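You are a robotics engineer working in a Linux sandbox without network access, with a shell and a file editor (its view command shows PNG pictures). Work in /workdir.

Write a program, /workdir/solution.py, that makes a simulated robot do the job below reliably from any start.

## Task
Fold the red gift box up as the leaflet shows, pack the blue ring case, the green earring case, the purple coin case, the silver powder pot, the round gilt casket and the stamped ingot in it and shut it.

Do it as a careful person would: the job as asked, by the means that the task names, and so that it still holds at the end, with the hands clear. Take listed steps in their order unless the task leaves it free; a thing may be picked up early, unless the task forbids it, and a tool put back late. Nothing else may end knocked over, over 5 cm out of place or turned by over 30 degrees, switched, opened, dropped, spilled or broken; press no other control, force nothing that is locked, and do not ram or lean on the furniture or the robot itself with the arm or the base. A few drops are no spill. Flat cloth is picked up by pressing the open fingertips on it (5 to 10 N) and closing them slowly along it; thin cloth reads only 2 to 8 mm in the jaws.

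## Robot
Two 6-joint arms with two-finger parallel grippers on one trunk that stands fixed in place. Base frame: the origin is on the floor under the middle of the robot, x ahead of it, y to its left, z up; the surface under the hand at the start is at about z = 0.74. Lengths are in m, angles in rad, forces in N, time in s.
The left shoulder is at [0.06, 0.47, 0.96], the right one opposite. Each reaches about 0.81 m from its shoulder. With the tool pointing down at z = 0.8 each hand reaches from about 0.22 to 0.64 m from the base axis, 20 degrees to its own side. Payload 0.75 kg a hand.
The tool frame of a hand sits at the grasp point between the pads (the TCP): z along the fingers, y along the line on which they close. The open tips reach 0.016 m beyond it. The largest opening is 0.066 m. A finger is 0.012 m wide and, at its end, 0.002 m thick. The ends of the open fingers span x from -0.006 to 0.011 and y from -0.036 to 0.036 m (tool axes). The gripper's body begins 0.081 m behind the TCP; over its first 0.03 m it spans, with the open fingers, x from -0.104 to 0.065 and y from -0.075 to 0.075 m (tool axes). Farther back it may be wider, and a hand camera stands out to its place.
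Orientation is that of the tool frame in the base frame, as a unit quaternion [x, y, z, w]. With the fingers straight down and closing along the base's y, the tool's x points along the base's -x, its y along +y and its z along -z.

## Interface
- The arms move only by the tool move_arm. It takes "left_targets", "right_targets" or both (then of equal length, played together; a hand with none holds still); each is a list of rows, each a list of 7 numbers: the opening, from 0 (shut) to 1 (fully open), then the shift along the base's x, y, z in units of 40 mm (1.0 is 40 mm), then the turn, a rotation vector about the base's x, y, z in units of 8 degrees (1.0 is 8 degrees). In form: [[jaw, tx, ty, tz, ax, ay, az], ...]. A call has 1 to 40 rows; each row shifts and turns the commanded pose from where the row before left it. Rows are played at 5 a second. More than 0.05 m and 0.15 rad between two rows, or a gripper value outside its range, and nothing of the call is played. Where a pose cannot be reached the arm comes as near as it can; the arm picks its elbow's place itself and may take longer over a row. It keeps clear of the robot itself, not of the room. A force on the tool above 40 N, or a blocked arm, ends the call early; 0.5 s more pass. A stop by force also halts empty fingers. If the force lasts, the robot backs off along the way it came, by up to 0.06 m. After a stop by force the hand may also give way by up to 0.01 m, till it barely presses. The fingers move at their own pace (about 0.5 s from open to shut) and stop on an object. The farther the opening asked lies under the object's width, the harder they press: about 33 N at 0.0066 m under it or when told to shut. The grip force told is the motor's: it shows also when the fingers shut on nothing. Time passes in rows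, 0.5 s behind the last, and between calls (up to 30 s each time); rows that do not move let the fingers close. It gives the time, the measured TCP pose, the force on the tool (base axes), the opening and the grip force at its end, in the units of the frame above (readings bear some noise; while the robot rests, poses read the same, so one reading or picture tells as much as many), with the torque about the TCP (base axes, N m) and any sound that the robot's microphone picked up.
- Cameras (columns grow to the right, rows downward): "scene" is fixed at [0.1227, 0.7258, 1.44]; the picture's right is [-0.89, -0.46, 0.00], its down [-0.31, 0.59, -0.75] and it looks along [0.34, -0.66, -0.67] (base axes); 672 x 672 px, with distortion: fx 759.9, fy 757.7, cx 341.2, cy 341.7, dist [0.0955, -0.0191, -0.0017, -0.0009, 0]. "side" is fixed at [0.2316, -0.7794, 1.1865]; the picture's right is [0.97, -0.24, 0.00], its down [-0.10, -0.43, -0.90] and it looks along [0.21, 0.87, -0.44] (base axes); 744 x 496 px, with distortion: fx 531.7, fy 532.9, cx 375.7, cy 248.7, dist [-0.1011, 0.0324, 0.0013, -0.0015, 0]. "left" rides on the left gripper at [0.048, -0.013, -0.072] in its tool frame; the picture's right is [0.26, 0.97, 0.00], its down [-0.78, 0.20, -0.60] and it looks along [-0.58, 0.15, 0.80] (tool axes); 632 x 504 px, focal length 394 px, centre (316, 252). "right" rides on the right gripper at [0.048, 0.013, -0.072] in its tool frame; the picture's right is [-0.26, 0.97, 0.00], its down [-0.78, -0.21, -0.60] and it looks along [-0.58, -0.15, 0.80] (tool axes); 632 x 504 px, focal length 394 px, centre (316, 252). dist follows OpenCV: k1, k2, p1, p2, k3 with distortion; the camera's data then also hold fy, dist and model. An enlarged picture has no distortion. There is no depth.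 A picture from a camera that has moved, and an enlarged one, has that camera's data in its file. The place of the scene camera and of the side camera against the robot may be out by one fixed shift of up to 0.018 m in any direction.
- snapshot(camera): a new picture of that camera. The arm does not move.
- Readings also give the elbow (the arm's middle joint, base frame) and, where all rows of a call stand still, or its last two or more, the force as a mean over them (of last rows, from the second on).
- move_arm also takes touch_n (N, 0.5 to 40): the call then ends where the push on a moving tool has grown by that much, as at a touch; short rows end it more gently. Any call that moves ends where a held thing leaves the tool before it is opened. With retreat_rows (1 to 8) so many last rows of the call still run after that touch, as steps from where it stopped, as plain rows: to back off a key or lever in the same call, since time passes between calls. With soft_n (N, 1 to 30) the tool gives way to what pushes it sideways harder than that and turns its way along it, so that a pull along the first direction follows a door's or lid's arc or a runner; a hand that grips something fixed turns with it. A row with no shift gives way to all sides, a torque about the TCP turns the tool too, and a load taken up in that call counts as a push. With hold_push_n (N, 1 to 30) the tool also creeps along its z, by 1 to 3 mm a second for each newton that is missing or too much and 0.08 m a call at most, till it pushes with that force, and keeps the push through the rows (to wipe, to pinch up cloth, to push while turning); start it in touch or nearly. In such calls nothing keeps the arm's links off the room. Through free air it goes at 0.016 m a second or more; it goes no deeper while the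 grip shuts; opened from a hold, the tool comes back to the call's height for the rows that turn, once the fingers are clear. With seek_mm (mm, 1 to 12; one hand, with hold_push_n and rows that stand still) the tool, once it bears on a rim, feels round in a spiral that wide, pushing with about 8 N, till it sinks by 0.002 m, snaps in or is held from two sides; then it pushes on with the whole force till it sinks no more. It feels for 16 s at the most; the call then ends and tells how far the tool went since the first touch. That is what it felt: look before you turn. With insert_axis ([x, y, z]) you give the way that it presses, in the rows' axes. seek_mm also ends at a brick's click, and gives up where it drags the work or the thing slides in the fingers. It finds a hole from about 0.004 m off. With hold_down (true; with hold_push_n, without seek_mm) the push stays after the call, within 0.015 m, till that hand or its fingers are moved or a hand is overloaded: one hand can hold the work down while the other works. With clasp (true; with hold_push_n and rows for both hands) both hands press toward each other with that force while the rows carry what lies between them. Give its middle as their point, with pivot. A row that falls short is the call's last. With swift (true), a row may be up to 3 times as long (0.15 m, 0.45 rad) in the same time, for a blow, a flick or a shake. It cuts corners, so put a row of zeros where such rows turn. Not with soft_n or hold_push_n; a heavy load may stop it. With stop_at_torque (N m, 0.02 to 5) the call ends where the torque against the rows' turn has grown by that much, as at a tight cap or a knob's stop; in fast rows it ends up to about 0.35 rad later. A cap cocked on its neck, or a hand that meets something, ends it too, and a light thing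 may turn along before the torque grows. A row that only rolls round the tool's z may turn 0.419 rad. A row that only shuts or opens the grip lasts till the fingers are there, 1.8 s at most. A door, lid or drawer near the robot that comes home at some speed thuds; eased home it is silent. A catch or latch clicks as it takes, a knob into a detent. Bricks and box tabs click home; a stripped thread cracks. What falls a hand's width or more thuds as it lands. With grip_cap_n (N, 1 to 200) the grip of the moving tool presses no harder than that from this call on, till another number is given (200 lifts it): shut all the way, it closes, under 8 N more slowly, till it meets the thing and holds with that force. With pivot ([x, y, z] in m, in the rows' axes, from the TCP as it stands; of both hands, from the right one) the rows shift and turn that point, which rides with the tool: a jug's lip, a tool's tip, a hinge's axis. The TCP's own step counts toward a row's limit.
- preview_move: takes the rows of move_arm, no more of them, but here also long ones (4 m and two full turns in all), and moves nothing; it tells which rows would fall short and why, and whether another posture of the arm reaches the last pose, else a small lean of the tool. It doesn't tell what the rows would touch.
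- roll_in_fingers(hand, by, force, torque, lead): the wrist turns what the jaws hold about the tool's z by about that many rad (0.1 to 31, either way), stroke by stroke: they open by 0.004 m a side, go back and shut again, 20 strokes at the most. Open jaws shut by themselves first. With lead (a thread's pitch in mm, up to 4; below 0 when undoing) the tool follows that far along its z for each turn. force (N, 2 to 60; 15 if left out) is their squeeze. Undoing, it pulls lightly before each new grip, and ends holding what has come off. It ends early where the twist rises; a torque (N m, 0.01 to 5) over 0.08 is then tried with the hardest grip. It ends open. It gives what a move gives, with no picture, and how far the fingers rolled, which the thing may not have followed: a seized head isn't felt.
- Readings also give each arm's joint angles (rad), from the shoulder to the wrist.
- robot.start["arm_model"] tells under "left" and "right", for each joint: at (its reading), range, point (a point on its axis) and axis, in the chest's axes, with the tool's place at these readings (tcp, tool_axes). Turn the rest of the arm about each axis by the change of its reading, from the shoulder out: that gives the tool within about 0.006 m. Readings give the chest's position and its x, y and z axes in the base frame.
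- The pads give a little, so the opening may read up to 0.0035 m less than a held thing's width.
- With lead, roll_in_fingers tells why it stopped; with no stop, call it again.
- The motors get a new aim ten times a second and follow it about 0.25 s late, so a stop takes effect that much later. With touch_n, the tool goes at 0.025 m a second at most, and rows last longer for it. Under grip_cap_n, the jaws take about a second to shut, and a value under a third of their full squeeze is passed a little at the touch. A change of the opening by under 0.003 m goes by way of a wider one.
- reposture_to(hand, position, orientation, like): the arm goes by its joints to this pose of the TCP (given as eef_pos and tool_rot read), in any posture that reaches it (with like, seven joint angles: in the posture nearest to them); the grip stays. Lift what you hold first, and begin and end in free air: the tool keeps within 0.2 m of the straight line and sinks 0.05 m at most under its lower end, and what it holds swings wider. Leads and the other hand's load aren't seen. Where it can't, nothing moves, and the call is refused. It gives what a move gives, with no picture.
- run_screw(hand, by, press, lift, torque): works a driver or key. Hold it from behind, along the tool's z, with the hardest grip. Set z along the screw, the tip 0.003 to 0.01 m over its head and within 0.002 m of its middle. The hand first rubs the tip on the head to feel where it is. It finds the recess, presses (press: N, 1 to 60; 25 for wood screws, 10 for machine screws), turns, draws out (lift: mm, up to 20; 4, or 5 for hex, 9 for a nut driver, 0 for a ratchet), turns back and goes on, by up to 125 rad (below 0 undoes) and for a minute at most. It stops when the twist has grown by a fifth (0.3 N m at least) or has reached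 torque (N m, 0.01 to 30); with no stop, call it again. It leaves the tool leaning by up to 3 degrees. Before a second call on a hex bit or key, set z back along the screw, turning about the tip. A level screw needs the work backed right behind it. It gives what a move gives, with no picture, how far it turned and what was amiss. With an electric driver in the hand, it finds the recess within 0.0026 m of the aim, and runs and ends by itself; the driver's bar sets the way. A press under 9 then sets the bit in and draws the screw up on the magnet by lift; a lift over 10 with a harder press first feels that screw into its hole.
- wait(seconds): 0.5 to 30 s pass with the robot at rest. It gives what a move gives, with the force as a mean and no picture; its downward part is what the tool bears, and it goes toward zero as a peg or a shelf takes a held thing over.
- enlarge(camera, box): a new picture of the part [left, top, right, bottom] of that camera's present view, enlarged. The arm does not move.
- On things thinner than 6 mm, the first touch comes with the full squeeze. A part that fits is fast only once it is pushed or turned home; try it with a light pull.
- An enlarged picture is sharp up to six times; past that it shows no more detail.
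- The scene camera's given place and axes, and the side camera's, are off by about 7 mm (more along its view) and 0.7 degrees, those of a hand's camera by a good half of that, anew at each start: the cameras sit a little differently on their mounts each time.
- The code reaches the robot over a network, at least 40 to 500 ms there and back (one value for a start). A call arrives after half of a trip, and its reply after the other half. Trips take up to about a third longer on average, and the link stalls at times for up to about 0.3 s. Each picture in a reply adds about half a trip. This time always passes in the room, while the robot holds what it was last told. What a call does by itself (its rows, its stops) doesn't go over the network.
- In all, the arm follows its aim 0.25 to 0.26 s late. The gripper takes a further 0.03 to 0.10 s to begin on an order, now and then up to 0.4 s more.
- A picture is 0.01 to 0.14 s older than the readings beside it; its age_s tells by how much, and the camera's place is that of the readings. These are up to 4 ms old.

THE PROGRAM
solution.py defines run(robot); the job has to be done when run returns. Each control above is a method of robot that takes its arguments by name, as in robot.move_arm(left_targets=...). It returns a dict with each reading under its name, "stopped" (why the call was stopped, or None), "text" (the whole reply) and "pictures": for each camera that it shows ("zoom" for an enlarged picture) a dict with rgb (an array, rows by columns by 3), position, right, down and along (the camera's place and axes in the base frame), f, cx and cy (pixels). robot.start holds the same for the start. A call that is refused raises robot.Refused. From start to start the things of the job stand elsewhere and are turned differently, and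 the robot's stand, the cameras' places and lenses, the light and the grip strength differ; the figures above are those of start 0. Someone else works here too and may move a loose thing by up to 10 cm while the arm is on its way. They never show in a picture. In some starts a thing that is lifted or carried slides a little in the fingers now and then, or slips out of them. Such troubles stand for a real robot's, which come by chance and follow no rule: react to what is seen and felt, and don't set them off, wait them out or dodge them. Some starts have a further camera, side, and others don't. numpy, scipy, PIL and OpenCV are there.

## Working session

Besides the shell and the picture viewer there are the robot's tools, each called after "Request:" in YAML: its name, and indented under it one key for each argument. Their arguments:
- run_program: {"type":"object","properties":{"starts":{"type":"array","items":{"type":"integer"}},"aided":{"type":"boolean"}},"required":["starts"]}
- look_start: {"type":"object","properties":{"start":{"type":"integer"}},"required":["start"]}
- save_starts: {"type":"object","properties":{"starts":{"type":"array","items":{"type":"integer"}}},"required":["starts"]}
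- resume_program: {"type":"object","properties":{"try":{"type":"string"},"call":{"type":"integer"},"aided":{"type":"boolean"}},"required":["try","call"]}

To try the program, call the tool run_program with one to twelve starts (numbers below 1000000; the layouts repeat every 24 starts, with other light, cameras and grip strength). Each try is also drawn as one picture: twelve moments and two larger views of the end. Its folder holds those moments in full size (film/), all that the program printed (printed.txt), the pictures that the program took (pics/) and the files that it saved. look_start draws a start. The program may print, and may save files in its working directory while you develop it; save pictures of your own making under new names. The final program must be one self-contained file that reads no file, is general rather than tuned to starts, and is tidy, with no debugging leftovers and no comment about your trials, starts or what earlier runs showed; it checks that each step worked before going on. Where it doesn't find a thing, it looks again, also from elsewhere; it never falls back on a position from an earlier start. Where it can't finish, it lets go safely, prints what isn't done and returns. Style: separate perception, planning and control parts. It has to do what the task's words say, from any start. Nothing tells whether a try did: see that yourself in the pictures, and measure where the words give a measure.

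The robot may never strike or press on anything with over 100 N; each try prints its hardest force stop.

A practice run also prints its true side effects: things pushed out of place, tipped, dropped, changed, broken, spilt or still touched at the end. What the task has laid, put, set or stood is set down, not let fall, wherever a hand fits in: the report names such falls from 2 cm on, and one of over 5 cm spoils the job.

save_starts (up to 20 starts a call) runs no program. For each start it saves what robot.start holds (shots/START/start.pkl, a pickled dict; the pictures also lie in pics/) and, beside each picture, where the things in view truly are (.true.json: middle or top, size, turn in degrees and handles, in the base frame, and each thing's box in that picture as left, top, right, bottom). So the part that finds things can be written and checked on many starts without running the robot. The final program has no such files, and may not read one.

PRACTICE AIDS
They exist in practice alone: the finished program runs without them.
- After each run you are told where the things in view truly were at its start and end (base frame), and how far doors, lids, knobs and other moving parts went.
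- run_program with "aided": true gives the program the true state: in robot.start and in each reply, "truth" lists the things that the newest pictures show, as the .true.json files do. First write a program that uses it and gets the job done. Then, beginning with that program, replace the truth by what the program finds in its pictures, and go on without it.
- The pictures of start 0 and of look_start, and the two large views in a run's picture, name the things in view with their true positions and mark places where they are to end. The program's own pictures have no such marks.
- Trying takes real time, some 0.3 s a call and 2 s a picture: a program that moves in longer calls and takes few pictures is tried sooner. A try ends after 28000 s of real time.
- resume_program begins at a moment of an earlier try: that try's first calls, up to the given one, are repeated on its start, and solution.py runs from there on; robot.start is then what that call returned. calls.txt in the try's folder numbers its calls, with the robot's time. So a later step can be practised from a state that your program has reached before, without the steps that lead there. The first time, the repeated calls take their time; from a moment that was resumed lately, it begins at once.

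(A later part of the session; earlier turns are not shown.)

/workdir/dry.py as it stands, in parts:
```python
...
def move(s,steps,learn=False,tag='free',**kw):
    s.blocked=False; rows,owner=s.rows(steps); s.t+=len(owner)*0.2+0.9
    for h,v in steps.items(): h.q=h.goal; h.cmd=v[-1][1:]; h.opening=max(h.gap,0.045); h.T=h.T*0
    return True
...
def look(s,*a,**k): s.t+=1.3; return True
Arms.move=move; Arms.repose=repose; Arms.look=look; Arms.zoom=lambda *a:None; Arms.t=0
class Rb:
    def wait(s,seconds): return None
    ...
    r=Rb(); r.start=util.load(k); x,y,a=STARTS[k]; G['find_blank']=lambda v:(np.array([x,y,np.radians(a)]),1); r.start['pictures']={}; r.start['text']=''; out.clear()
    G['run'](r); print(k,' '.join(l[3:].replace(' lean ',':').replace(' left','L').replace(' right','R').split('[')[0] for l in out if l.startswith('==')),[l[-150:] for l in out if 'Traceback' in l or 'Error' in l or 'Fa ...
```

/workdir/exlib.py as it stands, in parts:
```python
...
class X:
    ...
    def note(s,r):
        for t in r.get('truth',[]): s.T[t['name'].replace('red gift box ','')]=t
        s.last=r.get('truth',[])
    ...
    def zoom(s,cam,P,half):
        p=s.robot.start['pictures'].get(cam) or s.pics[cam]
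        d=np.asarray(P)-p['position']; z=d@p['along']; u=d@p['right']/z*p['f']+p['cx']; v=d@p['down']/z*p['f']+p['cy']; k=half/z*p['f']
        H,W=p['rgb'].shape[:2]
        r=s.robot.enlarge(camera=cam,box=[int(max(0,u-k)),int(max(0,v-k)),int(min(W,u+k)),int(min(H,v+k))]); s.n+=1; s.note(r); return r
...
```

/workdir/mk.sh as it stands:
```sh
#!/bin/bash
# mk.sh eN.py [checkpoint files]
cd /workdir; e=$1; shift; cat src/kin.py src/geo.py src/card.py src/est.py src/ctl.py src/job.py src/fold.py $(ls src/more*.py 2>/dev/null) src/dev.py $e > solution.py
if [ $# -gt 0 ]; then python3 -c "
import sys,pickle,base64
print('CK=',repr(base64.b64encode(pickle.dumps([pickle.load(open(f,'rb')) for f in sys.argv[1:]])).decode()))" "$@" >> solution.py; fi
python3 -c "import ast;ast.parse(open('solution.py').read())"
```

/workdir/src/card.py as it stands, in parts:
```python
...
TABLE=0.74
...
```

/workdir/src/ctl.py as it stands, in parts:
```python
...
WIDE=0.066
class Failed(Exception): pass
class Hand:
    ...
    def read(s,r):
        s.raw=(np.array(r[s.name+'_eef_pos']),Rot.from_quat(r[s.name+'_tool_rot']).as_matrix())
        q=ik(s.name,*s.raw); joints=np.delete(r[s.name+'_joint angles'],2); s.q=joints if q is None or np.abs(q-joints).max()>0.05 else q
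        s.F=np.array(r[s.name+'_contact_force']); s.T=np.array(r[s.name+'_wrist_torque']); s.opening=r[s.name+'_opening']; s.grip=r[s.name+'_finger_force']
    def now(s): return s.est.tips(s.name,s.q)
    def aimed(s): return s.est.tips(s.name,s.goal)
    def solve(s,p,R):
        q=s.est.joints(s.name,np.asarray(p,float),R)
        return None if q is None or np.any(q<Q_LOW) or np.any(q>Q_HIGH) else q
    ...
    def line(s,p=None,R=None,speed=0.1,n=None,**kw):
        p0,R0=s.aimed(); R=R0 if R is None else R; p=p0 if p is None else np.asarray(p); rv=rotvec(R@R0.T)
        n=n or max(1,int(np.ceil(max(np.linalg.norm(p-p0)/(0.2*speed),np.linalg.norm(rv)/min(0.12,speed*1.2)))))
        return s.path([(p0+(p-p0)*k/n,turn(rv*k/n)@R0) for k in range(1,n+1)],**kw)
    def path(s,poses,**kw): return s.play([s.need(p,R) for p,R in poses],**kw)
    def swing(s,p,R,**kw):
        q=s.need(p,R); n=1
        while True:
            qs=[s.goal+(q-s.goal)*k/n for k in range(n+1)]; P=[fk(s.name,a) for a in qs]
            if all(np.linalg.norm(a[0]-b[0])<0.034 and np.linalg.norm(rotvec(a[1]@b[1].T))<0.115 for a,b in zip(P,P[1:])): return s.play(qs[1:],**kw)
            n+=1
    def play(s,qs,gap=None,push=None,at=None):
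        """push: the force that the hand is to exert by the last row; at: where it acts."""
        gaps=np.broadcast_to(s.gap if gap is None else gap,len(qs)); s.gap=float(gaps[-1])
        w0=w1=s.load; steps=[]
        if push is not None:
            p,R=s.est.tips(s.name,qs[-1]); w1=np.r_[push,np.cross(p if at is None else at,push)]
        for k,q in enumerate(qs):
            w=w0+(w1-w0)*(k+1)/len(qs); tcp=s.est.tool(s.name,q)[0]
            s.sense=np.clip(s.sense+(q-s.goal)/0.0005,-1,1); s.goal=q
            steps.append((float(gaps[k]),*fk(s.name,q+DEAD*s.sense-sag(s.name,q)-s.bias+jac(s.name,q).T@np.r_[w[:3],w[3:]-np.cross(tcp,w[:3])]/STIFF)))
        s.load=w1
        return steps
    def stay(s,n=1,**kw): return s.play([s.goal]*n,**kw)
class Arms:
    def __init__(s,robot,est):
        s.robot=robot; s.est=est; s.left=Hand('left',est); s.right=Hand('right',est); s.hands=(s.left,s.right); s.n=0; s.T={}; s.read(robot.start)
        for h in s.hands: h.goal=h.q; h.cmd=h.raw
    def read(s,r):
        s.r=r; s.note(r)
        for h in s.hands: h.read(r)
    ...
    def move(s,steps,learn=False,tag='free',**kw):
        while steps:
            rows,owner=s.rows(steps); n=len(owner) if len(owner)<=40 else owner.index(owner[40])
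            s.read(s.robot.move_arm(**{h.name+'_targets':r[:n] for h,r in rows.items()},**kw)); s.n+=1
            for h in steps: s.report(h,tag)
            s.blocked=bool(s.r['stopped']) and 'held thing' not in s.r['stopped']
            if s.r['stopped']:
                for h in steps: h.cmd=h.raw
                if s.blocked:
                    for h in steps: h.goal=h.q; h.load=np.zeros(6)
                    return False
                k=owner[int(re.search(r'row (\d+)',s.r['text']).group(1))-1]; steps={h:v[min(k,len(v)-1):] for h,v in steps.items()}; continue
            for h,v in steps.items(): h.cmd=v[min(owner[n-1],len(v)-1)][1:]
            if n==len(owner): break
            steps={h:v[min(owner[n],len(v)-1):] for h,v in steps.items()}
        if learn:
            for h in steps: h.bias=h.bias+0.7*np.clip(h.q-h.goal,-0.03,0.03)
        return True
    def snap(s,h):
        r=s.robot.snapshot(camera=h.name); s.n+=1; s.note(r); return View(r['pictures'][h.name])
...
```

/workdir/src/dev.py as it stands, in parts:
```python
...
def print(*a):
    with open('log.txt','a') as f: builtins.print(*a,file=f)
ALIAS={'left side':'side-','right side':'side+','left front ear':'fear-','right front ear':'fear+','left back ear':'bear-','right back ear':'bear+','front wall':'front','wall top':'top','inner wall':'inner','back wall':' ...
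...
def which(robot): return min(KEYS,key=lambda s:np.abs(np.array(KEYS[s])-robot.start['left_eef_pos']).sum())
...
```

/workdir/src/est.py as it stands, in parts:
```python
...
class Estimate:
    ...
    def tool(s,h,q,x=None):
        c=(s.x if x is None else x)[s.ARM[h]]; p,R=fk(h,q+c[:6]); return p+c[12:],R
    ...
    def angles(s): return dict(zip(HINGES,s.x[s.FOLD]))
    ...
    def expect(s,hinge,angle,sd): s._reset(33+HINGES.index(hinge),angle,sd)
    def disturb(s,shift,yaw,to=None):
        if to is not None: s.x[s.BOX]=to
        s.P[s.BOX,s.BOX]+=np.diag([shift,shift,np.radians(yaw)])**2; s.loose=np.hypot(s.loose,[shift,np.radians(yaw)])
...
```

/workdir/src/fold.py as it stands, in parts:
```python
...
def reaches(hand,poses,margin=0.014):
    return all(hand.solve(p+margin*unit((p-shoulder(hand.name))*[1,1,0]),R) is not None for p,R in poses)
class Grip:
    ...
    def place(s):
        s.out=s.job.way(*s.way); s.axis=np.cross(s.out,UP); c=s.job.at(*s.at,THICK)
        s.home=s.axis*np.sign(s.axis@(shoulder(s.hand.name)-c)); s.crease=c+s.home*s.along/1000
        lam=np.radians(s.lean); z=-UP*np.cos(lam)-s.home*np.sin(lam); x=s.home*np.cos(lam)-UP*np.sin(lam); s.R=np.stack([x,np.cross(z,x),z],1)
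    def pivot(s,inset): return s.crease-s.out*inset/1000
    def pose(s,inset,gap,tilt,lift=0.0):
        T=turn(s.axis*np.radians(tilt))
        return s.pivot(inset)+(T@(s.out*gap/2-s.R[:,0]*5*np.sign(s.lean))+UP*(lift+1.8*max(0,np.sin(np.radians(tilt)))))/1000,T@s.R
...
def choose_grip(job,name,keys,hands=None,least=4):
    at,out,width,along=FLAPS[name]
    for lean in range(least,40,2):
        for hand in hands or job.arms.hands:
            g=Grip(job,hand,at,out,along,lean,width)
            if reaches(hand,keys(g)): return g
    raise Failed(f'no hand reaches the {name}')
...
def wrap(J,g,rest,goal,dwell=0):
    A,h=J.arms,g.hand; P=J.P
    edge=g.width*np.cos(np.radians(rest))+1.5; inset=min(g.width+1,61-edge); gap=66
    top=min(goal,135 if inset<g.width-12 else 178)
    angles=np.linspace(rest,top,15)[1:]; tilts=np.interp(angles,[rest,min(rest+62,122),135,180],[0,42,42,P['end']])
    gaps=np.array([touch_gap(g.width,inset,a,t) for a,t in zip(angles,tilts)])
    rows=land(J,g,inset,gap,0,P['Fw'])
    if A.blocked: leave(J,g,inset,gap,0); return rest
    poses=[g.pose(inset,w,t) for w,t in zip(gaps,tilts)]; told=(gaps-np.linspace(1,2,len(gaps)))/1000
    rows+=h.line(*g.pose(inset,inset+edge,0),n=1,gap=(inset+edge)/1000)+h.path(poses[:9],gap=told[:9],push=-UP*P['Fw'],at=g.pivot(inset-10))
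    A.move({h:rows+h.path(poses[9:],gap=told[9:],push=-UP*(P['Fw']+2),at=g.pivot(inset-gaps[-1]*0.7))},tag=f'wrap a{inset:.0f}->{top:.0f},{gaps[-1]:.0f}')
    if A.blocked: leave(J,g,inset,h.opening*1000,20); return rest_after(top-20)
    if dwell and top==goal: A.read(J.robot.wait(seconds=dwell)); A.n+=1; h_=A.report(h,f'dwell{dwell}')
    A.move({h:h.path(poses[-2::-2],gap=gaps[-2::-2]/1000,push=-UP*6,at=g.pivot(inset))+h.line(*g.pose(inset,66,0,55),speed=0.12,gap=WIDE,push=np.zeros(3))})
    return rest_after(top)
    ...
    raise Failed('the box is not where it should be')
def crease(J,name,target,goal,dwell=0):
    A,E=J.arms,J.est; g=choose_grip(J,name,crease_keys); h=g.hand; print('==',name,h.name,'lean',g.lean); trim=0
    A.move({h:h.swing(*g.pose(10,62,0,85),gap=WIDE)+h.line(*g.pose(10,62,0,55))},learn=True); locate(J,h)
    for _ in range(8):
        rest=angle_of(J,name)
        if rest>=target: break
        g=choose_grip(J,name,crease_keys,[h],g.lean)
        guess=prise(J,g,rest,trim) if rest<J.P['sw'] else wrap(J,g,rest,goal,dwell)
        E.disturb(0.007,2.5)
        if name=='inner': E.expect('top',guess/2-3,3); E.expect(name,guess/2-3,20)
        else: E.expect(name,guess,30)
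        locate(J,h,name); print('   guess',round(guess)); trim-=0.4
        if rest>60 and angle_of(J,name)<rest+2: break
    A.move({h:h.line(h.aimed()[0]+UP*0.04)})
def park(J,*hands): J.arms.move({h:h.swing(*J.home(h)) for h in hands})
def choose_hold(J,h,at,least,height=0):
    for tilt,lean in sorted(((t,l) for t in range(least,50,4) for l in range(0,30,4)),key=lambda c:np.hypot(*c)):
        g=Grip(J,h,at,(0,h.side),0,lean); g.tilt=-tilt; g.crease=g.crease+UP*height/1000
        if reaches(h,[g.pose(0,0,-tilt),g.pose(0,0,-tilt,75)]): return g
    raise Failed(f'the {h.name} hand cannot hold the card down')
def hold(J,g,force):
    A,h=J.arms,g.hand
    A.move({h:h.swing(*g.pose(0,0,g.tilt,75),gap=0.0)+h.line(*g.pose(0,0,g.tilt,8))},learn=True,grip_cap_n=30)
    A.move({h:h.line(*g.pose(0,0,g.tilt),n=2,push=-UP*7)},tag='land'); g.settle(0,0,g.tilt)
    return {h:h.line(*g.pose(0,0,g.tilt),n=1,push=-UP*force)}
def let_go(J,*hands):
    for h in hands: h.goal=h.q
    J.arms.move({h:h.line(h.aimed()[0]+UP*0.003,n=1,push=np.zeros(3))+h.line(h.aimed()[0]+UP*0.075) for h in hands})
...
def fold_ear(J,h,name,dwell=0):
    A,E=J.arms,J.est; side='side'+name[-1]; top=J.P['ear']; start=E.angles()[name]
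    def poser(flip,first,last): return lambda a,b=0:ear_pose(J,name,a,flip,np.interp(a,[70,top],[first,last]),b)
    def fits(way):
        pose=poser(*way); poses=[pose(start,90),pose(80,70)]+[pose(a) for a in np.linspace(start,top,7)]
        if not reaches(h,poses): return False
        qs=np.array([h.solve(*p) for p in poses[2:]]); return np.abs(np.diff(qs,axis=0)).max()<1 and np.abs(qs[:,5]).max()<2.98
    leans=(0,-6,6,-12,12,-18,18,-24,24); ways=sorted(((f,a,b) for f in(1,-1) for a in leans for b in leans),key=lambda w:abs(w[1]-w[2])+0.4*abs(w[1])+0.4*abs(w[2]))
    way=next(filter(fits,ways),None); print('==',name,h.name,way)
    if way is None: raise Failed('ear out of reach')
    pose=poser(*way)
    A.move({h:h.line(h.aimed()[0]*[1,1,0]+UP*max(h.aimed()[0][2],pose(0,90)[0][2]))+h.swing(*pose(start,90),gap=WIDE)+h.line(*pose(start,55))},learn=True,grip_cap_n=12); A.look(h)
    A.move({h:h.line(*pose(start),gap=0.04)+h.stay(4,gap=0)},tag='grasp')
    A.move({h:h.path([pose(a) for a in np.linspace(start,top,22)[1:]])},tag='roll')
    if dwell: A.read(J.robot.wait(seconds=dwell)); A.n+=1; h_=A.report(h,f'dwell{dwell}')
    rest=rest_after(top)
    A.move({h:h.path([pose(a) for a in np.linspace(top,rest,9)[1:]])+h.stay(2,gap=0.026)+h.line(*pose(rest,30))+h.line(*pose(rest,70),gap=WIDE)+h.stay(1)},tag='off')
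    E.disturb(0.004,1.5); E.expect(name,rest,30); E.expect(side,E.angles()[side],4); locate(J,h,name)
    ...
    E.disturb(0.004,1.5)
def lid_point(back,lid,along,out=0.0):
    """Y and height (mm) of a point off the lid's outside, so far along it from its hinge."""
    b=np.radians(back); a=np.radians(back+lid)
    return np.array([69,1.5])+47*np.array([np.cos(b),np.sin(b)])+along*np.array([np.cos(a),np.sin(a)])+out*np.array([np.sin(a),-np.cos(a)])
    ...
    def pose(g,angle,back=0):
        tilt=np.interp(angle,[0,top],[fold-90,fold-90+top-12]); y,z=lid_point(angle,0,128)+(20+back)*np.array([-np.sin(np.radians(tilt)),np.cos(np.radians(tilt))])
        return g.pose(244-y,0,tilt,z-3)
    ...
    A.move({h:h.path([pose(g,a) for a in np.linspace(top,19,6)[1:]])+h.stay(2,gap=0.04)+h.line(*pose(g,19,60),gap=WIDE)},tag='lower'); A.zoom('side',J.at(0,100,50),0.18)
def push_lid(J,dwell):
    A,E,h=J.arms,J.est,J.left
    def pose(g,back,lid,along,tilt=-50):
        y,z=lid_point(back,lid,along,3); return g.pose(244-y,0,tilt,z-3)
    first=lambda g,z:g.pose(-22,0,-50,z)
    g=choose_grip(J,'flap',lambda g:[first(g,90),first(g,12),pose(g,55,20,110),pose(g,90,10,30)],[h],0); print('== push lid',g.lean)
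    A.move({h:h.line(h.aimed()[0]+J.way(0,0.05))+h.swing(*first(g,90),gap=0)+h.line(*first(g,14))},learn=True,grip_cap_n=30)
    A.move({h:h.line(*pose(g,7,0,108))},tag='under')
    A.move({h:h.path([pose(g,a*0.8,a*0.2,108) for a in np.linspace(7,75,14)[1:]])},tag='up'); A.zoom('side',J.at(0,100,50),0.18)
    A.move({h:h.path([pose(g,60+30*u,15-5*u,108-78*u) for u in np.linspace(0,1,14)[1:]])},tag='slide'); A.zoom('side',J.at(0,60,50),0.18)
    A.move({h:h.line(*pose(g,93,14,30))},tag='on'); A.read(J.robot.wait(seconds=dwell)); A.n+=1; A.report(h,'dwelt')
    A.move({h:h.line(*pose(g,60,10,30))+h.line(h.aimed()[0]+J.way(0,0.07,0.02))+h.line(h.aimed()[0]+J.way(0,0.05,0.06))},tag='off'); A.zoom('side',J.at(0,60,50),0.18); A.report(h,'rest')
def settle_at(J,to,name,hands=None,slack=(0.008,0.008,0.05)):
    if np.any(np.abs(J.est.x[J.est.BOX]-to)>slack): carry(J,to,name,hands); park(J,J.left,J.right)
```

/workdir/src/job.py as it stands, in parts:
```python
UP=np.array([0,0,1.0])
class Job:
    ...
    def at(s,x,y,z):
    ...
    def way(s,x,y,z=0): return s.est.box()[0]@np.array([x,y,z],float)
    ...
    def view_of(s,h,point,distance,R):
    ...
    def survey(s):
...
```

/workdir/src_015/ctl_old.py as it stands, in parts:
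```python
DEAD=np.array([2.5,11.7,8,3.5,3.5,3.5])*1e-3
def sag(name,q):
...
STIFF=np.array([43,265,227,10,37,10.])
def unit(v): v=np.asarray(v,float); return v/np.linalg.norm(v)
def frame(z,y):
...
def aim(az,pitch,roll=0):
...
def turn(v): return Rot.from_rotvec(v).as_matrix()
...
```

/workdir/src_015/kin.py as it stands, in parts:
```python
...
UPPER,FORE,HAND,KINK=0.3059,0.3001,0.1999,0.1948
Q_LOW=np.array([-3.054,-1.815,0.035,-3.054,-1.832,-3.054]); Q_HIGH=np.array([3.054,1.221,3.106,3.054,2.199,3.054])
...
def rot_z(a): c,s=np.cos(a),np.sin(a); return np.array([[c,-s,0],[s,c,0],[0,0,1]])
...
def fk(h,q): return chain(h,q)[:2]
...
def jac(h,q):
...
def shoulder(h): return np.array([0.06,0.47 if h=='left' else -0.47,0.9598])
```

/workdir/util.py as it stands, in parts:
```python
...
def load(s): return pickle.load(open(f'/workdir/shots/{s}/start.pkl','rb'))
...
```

```bash
cd /workdir && cp -r src src_019 && rm src/ctl_old.py && python3 - <<'E'
import re
p='src/ctl.py'; s=open(p).read()
s=s.replace("""            steps.append((float(gaps[k]),*fk(s.name,q+DEAD*s.sense-sag(s.name,q)-s.bias+jac(s.name,q).T@np.r_[w[:3],w[3:]-np.cross(tcp,w[:3])]/STIFF)))""",
"""            told=q+DEAD*s.sense-sag(s.name,q)-s.bias+jac(s.name,q).T@np.r_[w[:3],w[3:]-np.cross(tcp,w[:3])]/STIFF
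            steps.append((float(gaps[k]),*fk(s.name,np.clip(told,np.maximum(Q_LOW+0.01,[-9,-9,KINK+0.1,-9,-9,-9]),Q_HIGH-0.006))))""")
s=s.replace("""            s.blocked=bool(s.r['stopped'])""","""            s.clicks+='click' in s.r['text'].lower()
            s.blocked=bool(s.r['stopped'])""").replace("s.n=0; s.T={}","s.n=0; s.clicks=0; s.T={}")
open(p,'w').write(s)
p='src/fold.py'; s=open(p).read()
s=s.replace("""    return all(hand.solve(p+margin*unit((p-shoulder(hand.name))*[1,1,0]),R) is not None for p,R in poses)""",
"""    for p,R in poses:
        q=hand.solve(p+margin*unit((p-shoulder(hand.name))*[1,1,0]),R)
        if q is None or hand.solve(p,R) is None or hand.solve(p,R)[1]>1.16: return False
    return True""")
s=s.replace("top=min(goal,135 if inset<g.width-12 else 178)\n    angles=np.linspace(rest,top,15)[1:]","top=min(goal,146 if inset<g.width-12 else 178)\n    angles=np.linspace(rest,top,22)[1:]")
s=s.replace("h.path(poses[:9],gap=told[:9],push=-UP*P['Fw'],at=g.pivot(inset-10))","h.path(poses[:13],gap=told[:13],push=-UP*(P['Fw']+2),at=g.pivot(inset-10))")
s=s.replace("h.path(poses[9:],gap=told[9:],push=-UP*(P['Fw']+2),at=g.pivot(inset-gaps[-1]*0.7))","h.path(poses[13:],gap=told[13:],push=-UP*(P['Fw']+5),at=g.pivot(inset-gaps[-1]*0.5))")
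s=s.replace("""    if dwell and top==goal: A.read(J.robot.wait(seconds=dwell)); A.n+=1; h_=A.report(h,f'dwell{dwell}')
    A.move({h:h.path(poses[-2::-2],gap=gaps[-2::-2]/1000""","""    if dwell: A.read(J.robot.wait(seconds=dwell)); A.n+=1; h_=A.report(h,f'dwell{dwell}')
    A.move({h:h.path(poses[-2::-3],gap=gaps[-2::-3]/1000""")
s=s.replace("def crease(J,name,target,goal,dwell=0):","def crease(J,name,target,goal,dwell=0,home=None):")
s=s.replace("""        g=choose_grip(J,name,crease_keys,[h],g.lean)
""","""        if home is not None and np.any(np.abs(E.x[E.BOX]-home)>(0.022,0.03,0.14)):
            A.move({h:h.line(h.aimed()[0]+UP*0.04)}); park(J,h); settle_at(J,home,'side-'); g=choose_grip(J,name,crease_keys); h=g.hand
            A.move({h:h.swing(*g.pose(10,62,0,85),gap=WIDE)+h.line(*g.pose(10,62,0,55))},learn=True); locate(J,h)
        g=choose_grip(J,name,crease_keys,[h],g.lean)
""")
s=s.replace("""        else: E.expect(name,guess,30)
""","""        else: E.expect(name,guess,30)
        if name[:4]=='side' and guess>75:
            for ear in('fear','bear'): E.expect(ear+name[-1],-6,5)
""")
s=s.replace("def hold(J,g,force):","def hold(J,g,force,lean=np.zeros(3)):").replace("return {h:h.line(*g.pose(0,0,g.tilt),n=1,push=-UP*force)}","return {h:h.line(*g.pose(0,0,g.tilt),n=1,push=lean-UP*force)}")
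i=s.index("ROLL=["); j=s.index("def lid_point")
s=s[:i]+'''def sweep(g,keys,step=7):
    """Steps along keys of (Y, height, gap, tilt, push along Y, push down) for the inner fingertip."""
    h=g.hand; steps=[]; keys=np.array([tuple(k)+(0,)*(6-len(k)) for k in keys],float); sign=-g.way[1]
    for a,b in zip(keys,keys[1:]):
        n=int(max(np.hypot(*(b-a)[:2]),abs(b-a)[3]*1.3,abs(b-a)[2]/1.5)/step)+1; between=[a+(b-a)*k/n for k in range(1,n+1)]
        steps+=h.path([across(g,*k[:4]) for k in between],gap=[k[2]/1000 for k in between],push=g.job.way(0,b[4],-b[5]))
    return steps
def across(g,y,z,gap,tilt): return g.pose((g.at[1]-y)*g.way[1],gap,tilt,z-3)
RAISE=[(y+22,z+20,30,-42) for y,z in((-182,34),(-180,6),(-154,6),(-149,26),(-139,47),(-120,69),(-96,82),(-70,87),(-64,87),(-100,85),(-135,80),(-178,78))]
def roll_keys(s):
    keys=[(-156,98,30,-42),(-140,44,0,-42),(-122,42,0,-42),(-104,46+s/3,0,-42),(-86,52+s*0.8,20,-42,2,0)]
    for top,inner,more,tilt,clear,side,down in((0,20,0,-40,25,8,1),(40,22,1,-36,12,7,6),(75,25,2,-24,4,3,11),(95,40,3,-10,0,0,12),(95,65,5,-3,-0.5,0,12),(92,88,10,0,-0.5,0,12)):
        t,a=np.radians([top,top+inner]); y,z=np.array([-69,48.5])+7*np.array([np.sin(t),np.cos(t)])+(s+more)*np.array([np.sin(a),np.cos(a)])+1.5*np.array([-np.cos(a),np.sin(a)])
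        keys.append((y,z,(y+70.5)/np.cos(np.radians(tilt))+clear,tilt,side,down))
    return keys
def front_grip(J): return choose_grip(J,'front',lambda g:[across(g,*k[:4]) for k in RAISE+roll_keys(14)],[J.right],0)
def raise_front(J):
    A,h=J.arms,J.right; g=front_grip(J); print('== raise lean',g.lean)
    A.move({h:h.swing(*across(g,-160,85,30,-42),gap=WIDE)+h.stay(1)},learn=True); A.look(h); g.place()
    A.move({h:h.line(*across(g,*RAISE[0]),gap=0.03)},learn=True,grip_cap_n=40)
    for i,j in((0,2),(2,4),(4,8),(8,11)): A.move({h:sweep(g,RAISE[i:j+1],7 if j<9 else 14)},tag=f'raise{j}')
def roll_front(J,s):
    A,E,h=J.arms,J.est,J.right; g=front_grip(J); keys=roll_keys(s); print('== roll',s,g.lean)
    A.move({h:h.line(*across(g,*keys[0]))+sweep(g,keys[:2],14)},learn=True,grip_cap_n=40)
    for i,j in((1,4),(4,5),(5,6),(6,7),(7,8),(8,9),(9,10)):
        A.move({h:sweep(g,keys[i:j+1],5 if j>4 else 8)},tag=f'roll{j}')
        if A.blocked: break
    y,z=keys[-1][:2]; A.zoom('side',J.at(0,-69,30),0.13)
    if not A.blocked: A.move({h:h.stay(2,gap=0)+h.line(*across(g,y-1,z-4,9,0),n=3,push=-UP*20)+h.stay(2)},tag='down',grip_cap_n=18)
    h.goal=h.q; p,R=h.aimed()
    A.move({h:h.stay(2,push=np.zeros(3))+h.line(p+J.way(0,0.004),gap=0.034)+h.stay(1)+h.line(p+UP*0.085,gap=WIDE)},tag='off',grip_cap_n=30); A.zoom('side',J.at(0,-69,30),0.13)
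    E.disturb(0.004,1.5)
'''+s[j:]
i=s.index("def push_lid"); j=s.index("def settle_at")
s=s[:i]+'''def shut_lid(J):
    A,E,L,R=J.arms,J.est,J.left,J.right
    on=lambda back,lid,along,tilt,*push:(*lid_point(back,lid,along,1.5),0,tilt,*push)
    up=[(262,110,0,-50),(250,22,0,-50),(222,22,0,-50)]+[on(b,b/12,88,-50,-1,0) for b in(15,30,45,60,75,92)]
    over=[up[-1]]+[on(92,a,np.interp(a,[8,90],[88,112]),np.interp(a,[8,90],[-50,-40]),-2,a/30) for a in(20,35,50,66)]
    down=[over[-1],on(91,76,108,-41,-2,4)]; home=[down[-1],on(90,84,110,-40,-2,6),on(90,91,112,-40,-2,10)]
    g=choose_grip(J,'flap',lambda g:[across(g,*k[:4]) for k in up+over+home],[L],0)
    stop=[(-95,100,0,-40),(-84,28,0,-40),(-73,28,0,-40)]; guide=[stop[-1],(-80,45,0,-40),(-74,57,0,-40),(-53,56,0,-40)]; away=[guide[-1],(-75,58,0,-40),(-80,45,0,-40),stop[-1]]
    f=choose_grip(J,'front',lambda g:[across(g,*k[:4]) for k in stop+guide],[R],0); print('== shut',g.lean,f.lean)
    A.move({L:L.swing(across(g,*up[0])[0]+UP*0.05,across(g,*up[0])[1],gap=0)+L.line(*across(g,*up[0])),R:R.swing(*across(f,*stop[0]),gap=0)},learn=True,grip_cap_n=30)
    A.move({L:sweep(g,up[:2],14),R:sweep(f,stop,12)},learn=True)
    for keys in(up[1:5],up[4:],over[:3],over[2:]): A.move({L:sweep(g,keys,9)},tag='lid')
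    A.zoom('side',J.at(0,-20,50),0.14)
    A.move({R:sweep(f,guide,8)},tag='guide'); A.move({L:sweep(g,down,5)},tag='in'); A.zoom('side',J.at(0,-20,50),0.14)
    A.move({R:sweep(f,away,8)},tag='away'); A.move({L:sweep(g,home,5)+L.stay(3)},tag='home'); A.zoom('side',J.at(0,-20,50),0.14)
    A.move({L:L.stay(2,push=-UP*22)+L.stay(15)},tag='press')
    A.move({L:L.stay(2,push=np.zeros(3))+L.line(L.aimed()[0]+J.way(0,0.01,0.02),speed=0.04)},tag='ease'); A.zoom('side',J.at(0,-20,50),0.14)
    A.move({L:L.line(L.aimed()[0]+J.way(0,0.07,0.10)),R:R.line(R.aimed()[0]+J.way(0,-0.04,0.05))},tag='off')
def hold_pose(point,closing,lean):
    y=np.array([np.cos(closing),np.sin(closing),0]); return point,frame(turn(y*np.radians(lean))@-UP,y)
def pack(J,h,item,slot):
    A,E=J.arms,J.est; at=np.r_[item['centre'][:2],TABLE+0.006]; to=J.at(*slot,9); yaw=np.radians(item['yaw']); ways=[]
    turns=np.radians(np.arange(0,360,15)) if item['round'] else yaw+np.radians([90,270] if item['size'][0]>item['size'][1] else[0,90,180,270])
    for a in turns:
        for b in E.x[32]+np.array([-np.pi,0]):
            for lean in range(-32,33,4):
                poses=[hold_pose(at+UP*z,a,lean) for z in(0,0.07)]+[hold_pose(to+UP*z,b,lean) for z in(0.09,0)]
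                if reaches(h,poses) and max(abs(h.solve(*p)[5]) for p in poses)<2.9:
                    ways.append((abs(lean)+3*abs(h.solve(*poses[1])[5])+3*abs(h.solve(*poses[2])[5]),a,b,lean))
    if not ways: raise Failed('item out of reach')
    _,a,b,lean=min(ways); print('== pack',item['name'],np.degrees([a,b]).round(),lean)
    A.move({h:h.swing(*hold_pose(at+UP*0.13,a,lean),gap=WIDE)+h.line(at+UP*0.045)},learn=True,grip_cap_n=25); A.dump(h,'item'); A.snap(h)
    A.move({h:h.line(at)+h.stay(5,gap=0)},tag='grasp'); wide=h.opening
    A.move({h:h.line(at+UP*0.13)+h.swing(*hold_pose(to+UP*0.13,b,lean))+h.line(to+UP*0.06)},learn=True,tag='over')
    A.move({h:h.line(to,speed=0.07,push=-UP*3)},tag='set')
    A.move({h:h.stay(3,gap=wide+0.008,push=np.zeros(3))+h.line(to+UP*0.12)},tag='left')
'''+s[j:]
open(p,'w').write(s)
E
cat >> src/dev.py <<'E'
_locate=locate
def from_truth(J):
    A,E=J.arms,J.est; A.note(J.robot.snapshot(camera='scene'))
    for k,n in ALIAS.items():
        if k in A.T: E.expect(n,A.T[k]['now'],2)
    b=A.T['red gift box']; t=np.r_[b['centre'][:2],np.radians(b['yaw'])]
    if np.any(np.abs(t-E.x[E.BOX])>(0.008,0.008,0.04)): E.disturb(0.003,1,t)
def locate(J,h,watch=None):
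    if J.arms.look(h,watch=watch): return True
    print('   VISION FAILED, truth used'); from_truth(J); J.est.disturb(0.003,1); J.arms.look(h); return True
E
cat > e14.py <<'E'
def stage(f,*a):
    try: f(*a)
    except Failed as e: print('FAILED',e)
def job(J):
    A,E=J.arms,J.est; L,R=A.hands; J.survey(); park(J,L,R); P=J.P; B=(0.405,0.06,0)
    crease(J,'side-',83,147,3); park(J,L,R); settle_at(J,B,'side-')
    crease(J,'side+',83,147,3,B); park(J,L,R); settle_at(J,(0.395,0.05,0),'side-',slack=(0.012,0.015,0.06))
    A.move(hold(J,choose_hold(J,R,(25,-150),28),14))
    for n in('bear-','bear+'): fold_ear(J,L,n,2)
    park(J,L); let_go(J,R); park(J,R); settle_at(J,(0.405,-0.06,0),'side-'); A.move(hold(J,choose_hold(J,L,(25,200),24),14))
    for n in('fear-','fear+'): fold_ear(J,R,n)
    park(J,R); let_go(J,L); park(J,L); settle_at(J,(0.405,-0.06,0),'side-',slack=(0.015,0.015,0.08))
    crease(J,'inner',16,0); park(J,L,R); settle_at(J,(0.405,-0.05,0),'side-',slack=(0.025,0.025,0.12))
    A.move(hold(J,choose_hold(J,L,(10,45),40),22,J.way(0,-3))); raise_front(J)
    for s in(P['s'],9):
        roll_front(J,s); from_truth(J); print('clicks',A.clicks)
        if E.angles()['front']>80: break
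    park(J,R); let_go(J,L); park(J,L)
    if E.angles()['front']<80: return
    A.move({R:R.swing(*J.view_of(R,J.at(0,0,0),0.25,aim(45,75)))},learn=True); locate(J,R); park(J,R); settle_at(J,(0.425,-0.03,0),'side-')
    for n,t,g in(('flap',*P['flap']),('wing-',*P['wing']),('wing+',*P['wing'])): stage(crease,J,n,t,g,3); park(J,L,R)
    settle_at(J,(0.41,0,0),'side-',slack=(0.012,0.015,0.06))
    A.move(hold(J,choose_hold(J,R,(0,0),22),14)); stage(lift_lid,J); let_go(J,R); park(J,L,R); from_truth(J)
    for h in A.hands: A.move({h:h.swing(*J.view_of(h,J.at(0,0,0),0.27,aim(-45*h.side,75)))},learn=True); locate(J,h); park(J,h)
    for h,name,slot in((R,'stamped ingot',(-52,22)),(R,'purple coin case',(52,-25)),(R,'round gilt casket',(0,-25)),(L,'blue ring case',(52,25)),(L,'green earring case',(0,25)),(L,'silver powder pot',(-52,-29))):
        if name in A.T: stage(pack,J,h,dict(A.T[name],round=name[-3:] in('pot','ket')),slot)
        if name[0] in 'r' or name[:2]=='si': park(J,h)
    A.zoom('scene',J.at(0,20,30),0.16); shut_lid(J); park(J,L,R); A.read(J.robot.wait(seconds=5)); A.zoom('side',J.at(0,20,50),0.15); A.report(L,'end'); print('clicks',A.clicks)
def run(robot):
    J=Job(robot); J.k=which(robot); i=[3,7,10,12,13,15,16,17,19,20,27,31].index(J.k)
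    J.P=dict(a1=11,a2=14,F=19,N=13,tilt=50,Fw=(19,22,24)[i%3],end=18,sw=33,ear=155,drag=6,pull=4,s=(11,15,20,15)[i%4],flap=((97,178),(82,158))[i//3%2],wing=((88,172),(76,150))[i//6]); print(J.P)
    try: job(J)
    except Exception as e:
        import traceback; print(traceback.format_exc()[-900:])
E
./mk.sh e14.py && python3 - <<'E'
s=open('/workdir/dry.py').read()
s=s.replace("class Rb:","""def from_truth(J):
    if J.arms.t>330:
        for n in('front','top','inner'): J.est.expect(n,90,1)
    import json
    for c in('scene','side'):
        try:
            for t in json.load(open(f'shots/{J.k}/pics/000_{c}.true.json')): J.arms.T[t['name']]=t
        except FileNotFoundError: pass
G['from_truth']=from_truth; Arms.snap=lambda *a:None; Arms.dump=lambda *a:None
class Rb:""").replace("if 'Traceback' in l or","if 'Traceback' in l or 'FAILED' in l or")
open('/workdir/dry.py','w').write(s)
E
python3 dry.py 3 7 10 12 13 15 16 17 19 20 | cut -c1-700
```

```text
3 side-R:4 carryR 0  side+L:12 bear-L (-1, 0, 0) bear+L (-1, 0, 0) carryL 0  fear-R (1, 0, 0) fear+R (1, 0, 0) innerR:4 raise:0 roll 11 0 ["me']]=t\n                                                                              ~^^^^^^^^\nTypeError: string indices must be integers, not 'str'\n"]
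7 side-L:30 carryR 0  side+L:12 bear-L (-1, 0, 0) bear+L (-1, 0, 0) carryL 0  fear-R (1, 0, 0) fear+R (1, 0, 0) innerR:4 raise:0 roll 15 0 ["me']]=t\n                                                                              ~^^^^^^^^\nTypeError: string indices must be integers, not 'str'\n"]
10 side-R:4 carryL 0  side+L:12 bear-L (-1, 0, 0) bear+L (-1, 0, 0) carryL 0  fear-R (1, 0, 0) fear+R (1, 0, 0) innerR:4 raise:0 roll 20 0 ["me']]=t\n                                                                              ~^^^^^^^^\nTypeError: string indices must be integers, not 'str'\n"]
12 side-L:24 carryR 0  side+L:12 bear-L (-1, 0, 0) bear+L (-1, 0, 0) carryL 0  fear-R (1, 0, 0) fear+R (1, 0, 0) innerR:4 raise:0 roll 15 0 ["me']]=t\n                                                                              ~^^^^^^^^\nTypeError: string indices must be integers, not 'str'\n"]
13 side-R:20 carryR 0  side+L:12 bear-L (-1, 0, 0) bear+L (-1, 0, 0) carryL 0  fear-R (1, 0, 0) fear+R (1, 0, 0) innerR:4 raise:0 roll 11 0 ["me']]=t\n                                                                              ~^^^^^^^^\nTypeError: string indices must be integers, not 'str'\n"]
15 side-R:24 carryL 0  side+L:12 bear-L (-1, 0, 0) bear+L (-1, 0, 0) carryL 0  fear-R (1, 0, 0) fear+R (1, 0, 0) innerR:4 raise:0 roll 15 0 ["me']]=t\n                                                                              ~^^^^^^^^\nTypeError: string indices must be integers, not 'str'\n"]
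16 side-L:22 carryL 0  side+L:12 bear-L (-1, 0, 0) bear+L (-1, 0, 0) carryL 0  fear-R (1, 0, 0) fear+R (1, 0, 0) innerR:4 raise:0 roll 20 0 ["me']]=t\n                                                                              ~^^^^^^^^\nTypeError: string indices must be integers, not 'str'\n"]
17 side-R:4 carryL 0  side+L:12 bear-L (-1, 0, 0) bear+L (-1, 0, 0) carryL 0  fear-R (1, 0, 0) fear+R (1, 0, 0) innerR:4 raise:0 roll 15 0 ["me']]=t\n                                                                              ~^^^^^^^^\nTypeError: string indices must be integers, not 'str'\n"]
19 side-R:24 carryR 0  side+L:12 bear-L (-1, 0, 0) bear+L (-1, 0, 0) carryL 0  fear-R (1, 0, 0) fear+R (1, 0, 0) innerR:4 raise:0 roll 11 0 ["me']]=t\n                                                                              ~^^^^^^^^\nTypeError: string indices must be integers, not 'str'\n"]
20 side-R:8 carryL 0  side+L:12 bear-L (-1, 0, 0) bear+L (-1, 0, 0) carryL 0  fear-R (1, 0, 0) fear+R (1, 0, 0) innerR:4 raise:0 roll 15 0 ["me']]=t\n                                                                              ~^^^^^^^^\nTypeError: string indices must be integers, not 'str'\n"]
```

```bash
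cd /workdir && cat >> src/fold.py <<'E'
def slide(J,to):
    """Drags the flat blank to a new place under one fingertip of each hand."""
    A,E=J.arms,J.est; b0=E.x[E.BOX].copy(); spots={J.left:np.array([0,0.18,0.003]),J.right:np.array([0,-0.092,0.003])}; tool={}
    def place(h,u): b=b0+(to-b0)*u; return np.r_[b[:2],TABLE]+rot_z(b[2])@spots[h]
    for h in spots:
        d=place(h,0.5)-shoulder(h.name); options=[aim(np.degrees(np.arctan2(d[1],d[0])),pitch) for pitch in range(80,50,-3)]
        tool[h]=next((R for R in options if reaches(h,[(place(h,u)+UP*z,R) for u in(0,1) for z in(0,0.08)])),None)
        if tool[h] is None: raise Failed('the blank is out of reach')
    print('== slide',[round(np.degrees(np.arccos(-R[2,2]))) for R in tool.values()],b0)
    A.move({h:h.swing(place(h,0)+UP*0.08,R,gap=0)+h.line(place(h,0)+UP*0.008) for h,R in tool.items()},learn=True,grip_cap_n=30)
    A.move({h:h.line(place(h,0),n=2,push=-UP*8) for h in spots},tag='land'); start={h:h.now()[0] for h in spots}; n=int(max(np.linalg.norm(place(h,1)-place(h,0)) for h in spots)/0.009)+2
    steps={}
    for h,R in tool.items():
        way=[(start[h]+place(h,k/n)-place(h,0),R) for k in range(1,n+1)]; steps[h]=h.path(way[:2],push=unit(way[-1][0]-start[h])*3-UP*10)+h.path(way[2:]+way[-1:])
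    A.move(steps,tag='drag')
    ends=[place(h,0)+h.now()[0]-start[h] for h in spots]; d=ends[0]-ends[1]; yaw=np.arctan2(-d[0],d[1])
    E.disturb(0.008,2,np.r_[(ends[1]-rot_z(yaw)@spots[J.right])[:2],yaw]); print('   felt',E.x[E.BOX]); let_go(J,*spots)
    A.move({h:h.swing(*J.view_of(h,J.at(0,180 if h.side>0 else -70,0),0.25,aim(-45*h.side,75)),gap=WIDE) for h in spots},learn=True)
    for h in spots: locate(J,h)
E
sed -i 's/J.survey(); park(J,L,R); P=J.P;/J.survey(); slide(J,np.array([0.43,0.06,0])); park(J,L,R); P=J.P;/' e14.py
sed -i "s/for t in json.load(open(f'shots\/{J.k}\/pics\/000_{c}.true.json')): J/for t in (lambda d:d if isinstance(d,list) else d['things'])(json.load(open(f'shots\/{J.k}\/pics\/000_{c}.true.json'))): J/" dry.py
./mk.sh e14.py; python3 dry.py 3 7 10 12 13 15 16 17 19 20 | cut -c1-600
```

```text
3 slide  side-L:6 carryL 0  side+L:12 bear-L (-1, 0, 0) bear+L (-1, 0, 0) carryL 0  fear-R (1, 0, 0) fear+R (1, 0, 0) innerR:4 raise:0 roll 11 0 carryL 0  flapL:4 wing-L:4 wing+L:4 carryL 0  lift lid 0 pack stamped ingot  pack purple coin case  pack round gilt casket  pack blue ring case  pack green earring case  pack silver powder pot  shut 0 0 []
7 slide  side-L:6 carryL 0  side+L:12 bear-L (-1, 0, 0) bear+L (-1, 0, 0) carryL 0  fear-R (1, 0, 0) fear+R (1, 0, 0) innerR:4 raise:0 roll 15 0 carryL 0  flapL:4 wing-L:4 wing+L:4 carryL 0  lift lid 0 pack stamped ingot  pack purple coin case  pack round gilt casket  pack blue ring case  pack green earring case  pack silver powder pot  shut 0 0 []
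10 slide  side-L:6 carryL 0  side+L:12 bear-L (-1, 0, 0) bear+L (-1, 0, 0) carryL 0  fear-R (1, 0, 0) fear+R (1, 0, 0) innerR:4 raise:0 roll 20 0 carryL 0  flapL:4 wing-L:4 wing+L:4 carryL 0  lift lid 0 pack stamped ingot  pack purple coin case  pack round gilt casket  pack blue ring case  pack green earring case  pack silver powder pot  shut 0 0 []
12 slide  side-L:6 carryL 0  side+L:12 bear-L (-1, 0, 0) bear+L (-1, 0, 0) carryL 0  fear-R (1, 0, 0) fear+R (1, 0, 0) innerR:4 raise:0 roll 15 0 carryL 0  flapL:4 wing-L:4 wing+L:4 carryL 0  lift lid 0 pack stamped ingot  pack purple coin case  pack round gilt casket  pack blue ring case  pack green earring case  pack silver powder pot  shut 0 0 []
13 slide  side-L:6 carryL 0  side+L:12 bear-L (-1, 0, 0) bear+L (-1, 0, 0) carryL 0  fear-R (1, 0, 0) fear+R (1, 0, 0) innerR:4 raise:0 roll 11 0 carryL 0  flapL:4 wing-L:4 wing+L:4 carryL 0  lift lid 0 pack stamped ingot  pack purple coin case  pack round gilt casket  pack blue ring case  pack green earring case  pack silver powder pot  shut 0 0 []
15 slide  side-L:6 carryL 0  side+L:12 bear-L (-1, 0, 0) bear+L (-1, 0, 0) carryL 0  fear-R (1, 0, 0) fear+R (1, 0, 0) innerR:4 raise:0 roll 15 0 carryL 0  flapL:4 wing-L:4 wing+L:4 carryL 0  lift lid 0 pack stamped ingot  pack purple coin case  pack round gilt casket  pack blue ring case  pack green earring case  pack silver powder pot  shut 0 0 []
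16 slide  side-L:6 carryL 0  side+L:12 bear-L (-1, 0, 0) bear+L (-1, 0, 0) carryL 0  fear-R (1, 0, 0) fear+R (1, 0, 0) innerR:4 raise:0 roll 20 0 carryL 0  flapL:4 wing-L:4 wing+L:4 carryL 0  lift lid 0 pack stamped ingot  pack purple coin case  pack round gilt casket  pack blue ring case  pack green earring case  pack silver powder pot  shut 0 0 []
17 slide  side-L:6 carryL 0  side+L:12 bear-L (-1, 0, 0) bear+L (-1, 0, 0) carryL 0  fear-R (1, 0, 0) fear+R (1, 0, 0) innerR:4 raise:0 roll 15 0 carryL 0  flapL:4 wing-L:4 wing+L:4 carryL 0  lift lid 0 pack stamped ingot  pack purple coin case  pack round gilt casket  pack blue ring case  pack green earring case  pack silver powder pot  shut 0 0 []
19 slide  side-L:6 carryL 0  side+L:12 bear-L (-1, 0, 0) bear+L (-1, 0, 0) carryL 0  fear-R (1, 0, 0) fear+R (1, 0, 0) innerR:4 raise:0 roll 11 0 carryL 0  flapL:4 wing-L:4 wing+L:4 carryL 0  lift lid 0 pack stamped ingot  pack purple coin case  pack round gilt casket  pack blue ring case  pack green earring case  pack silver powder pot  shut 0 0 []
20 slide  side-L:6 carryL 0  side+L:12 bear-L (-1, 0, 0) bear+L (-1, 0, 0) carryL 0  fear-R (1, 0, 0) fear+R (1, 0, 0) innerR:4 raise:0 roll 15 0 carryL 0  flapL:4 wing-L:4 wing+L:4 carryL 0  lift lid 0 pack stamped ingot  pack purple coin case  pack round gilt casket  pack blue ring case  pack green earring case  pack silver powder pot  shut 0 0 []
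```

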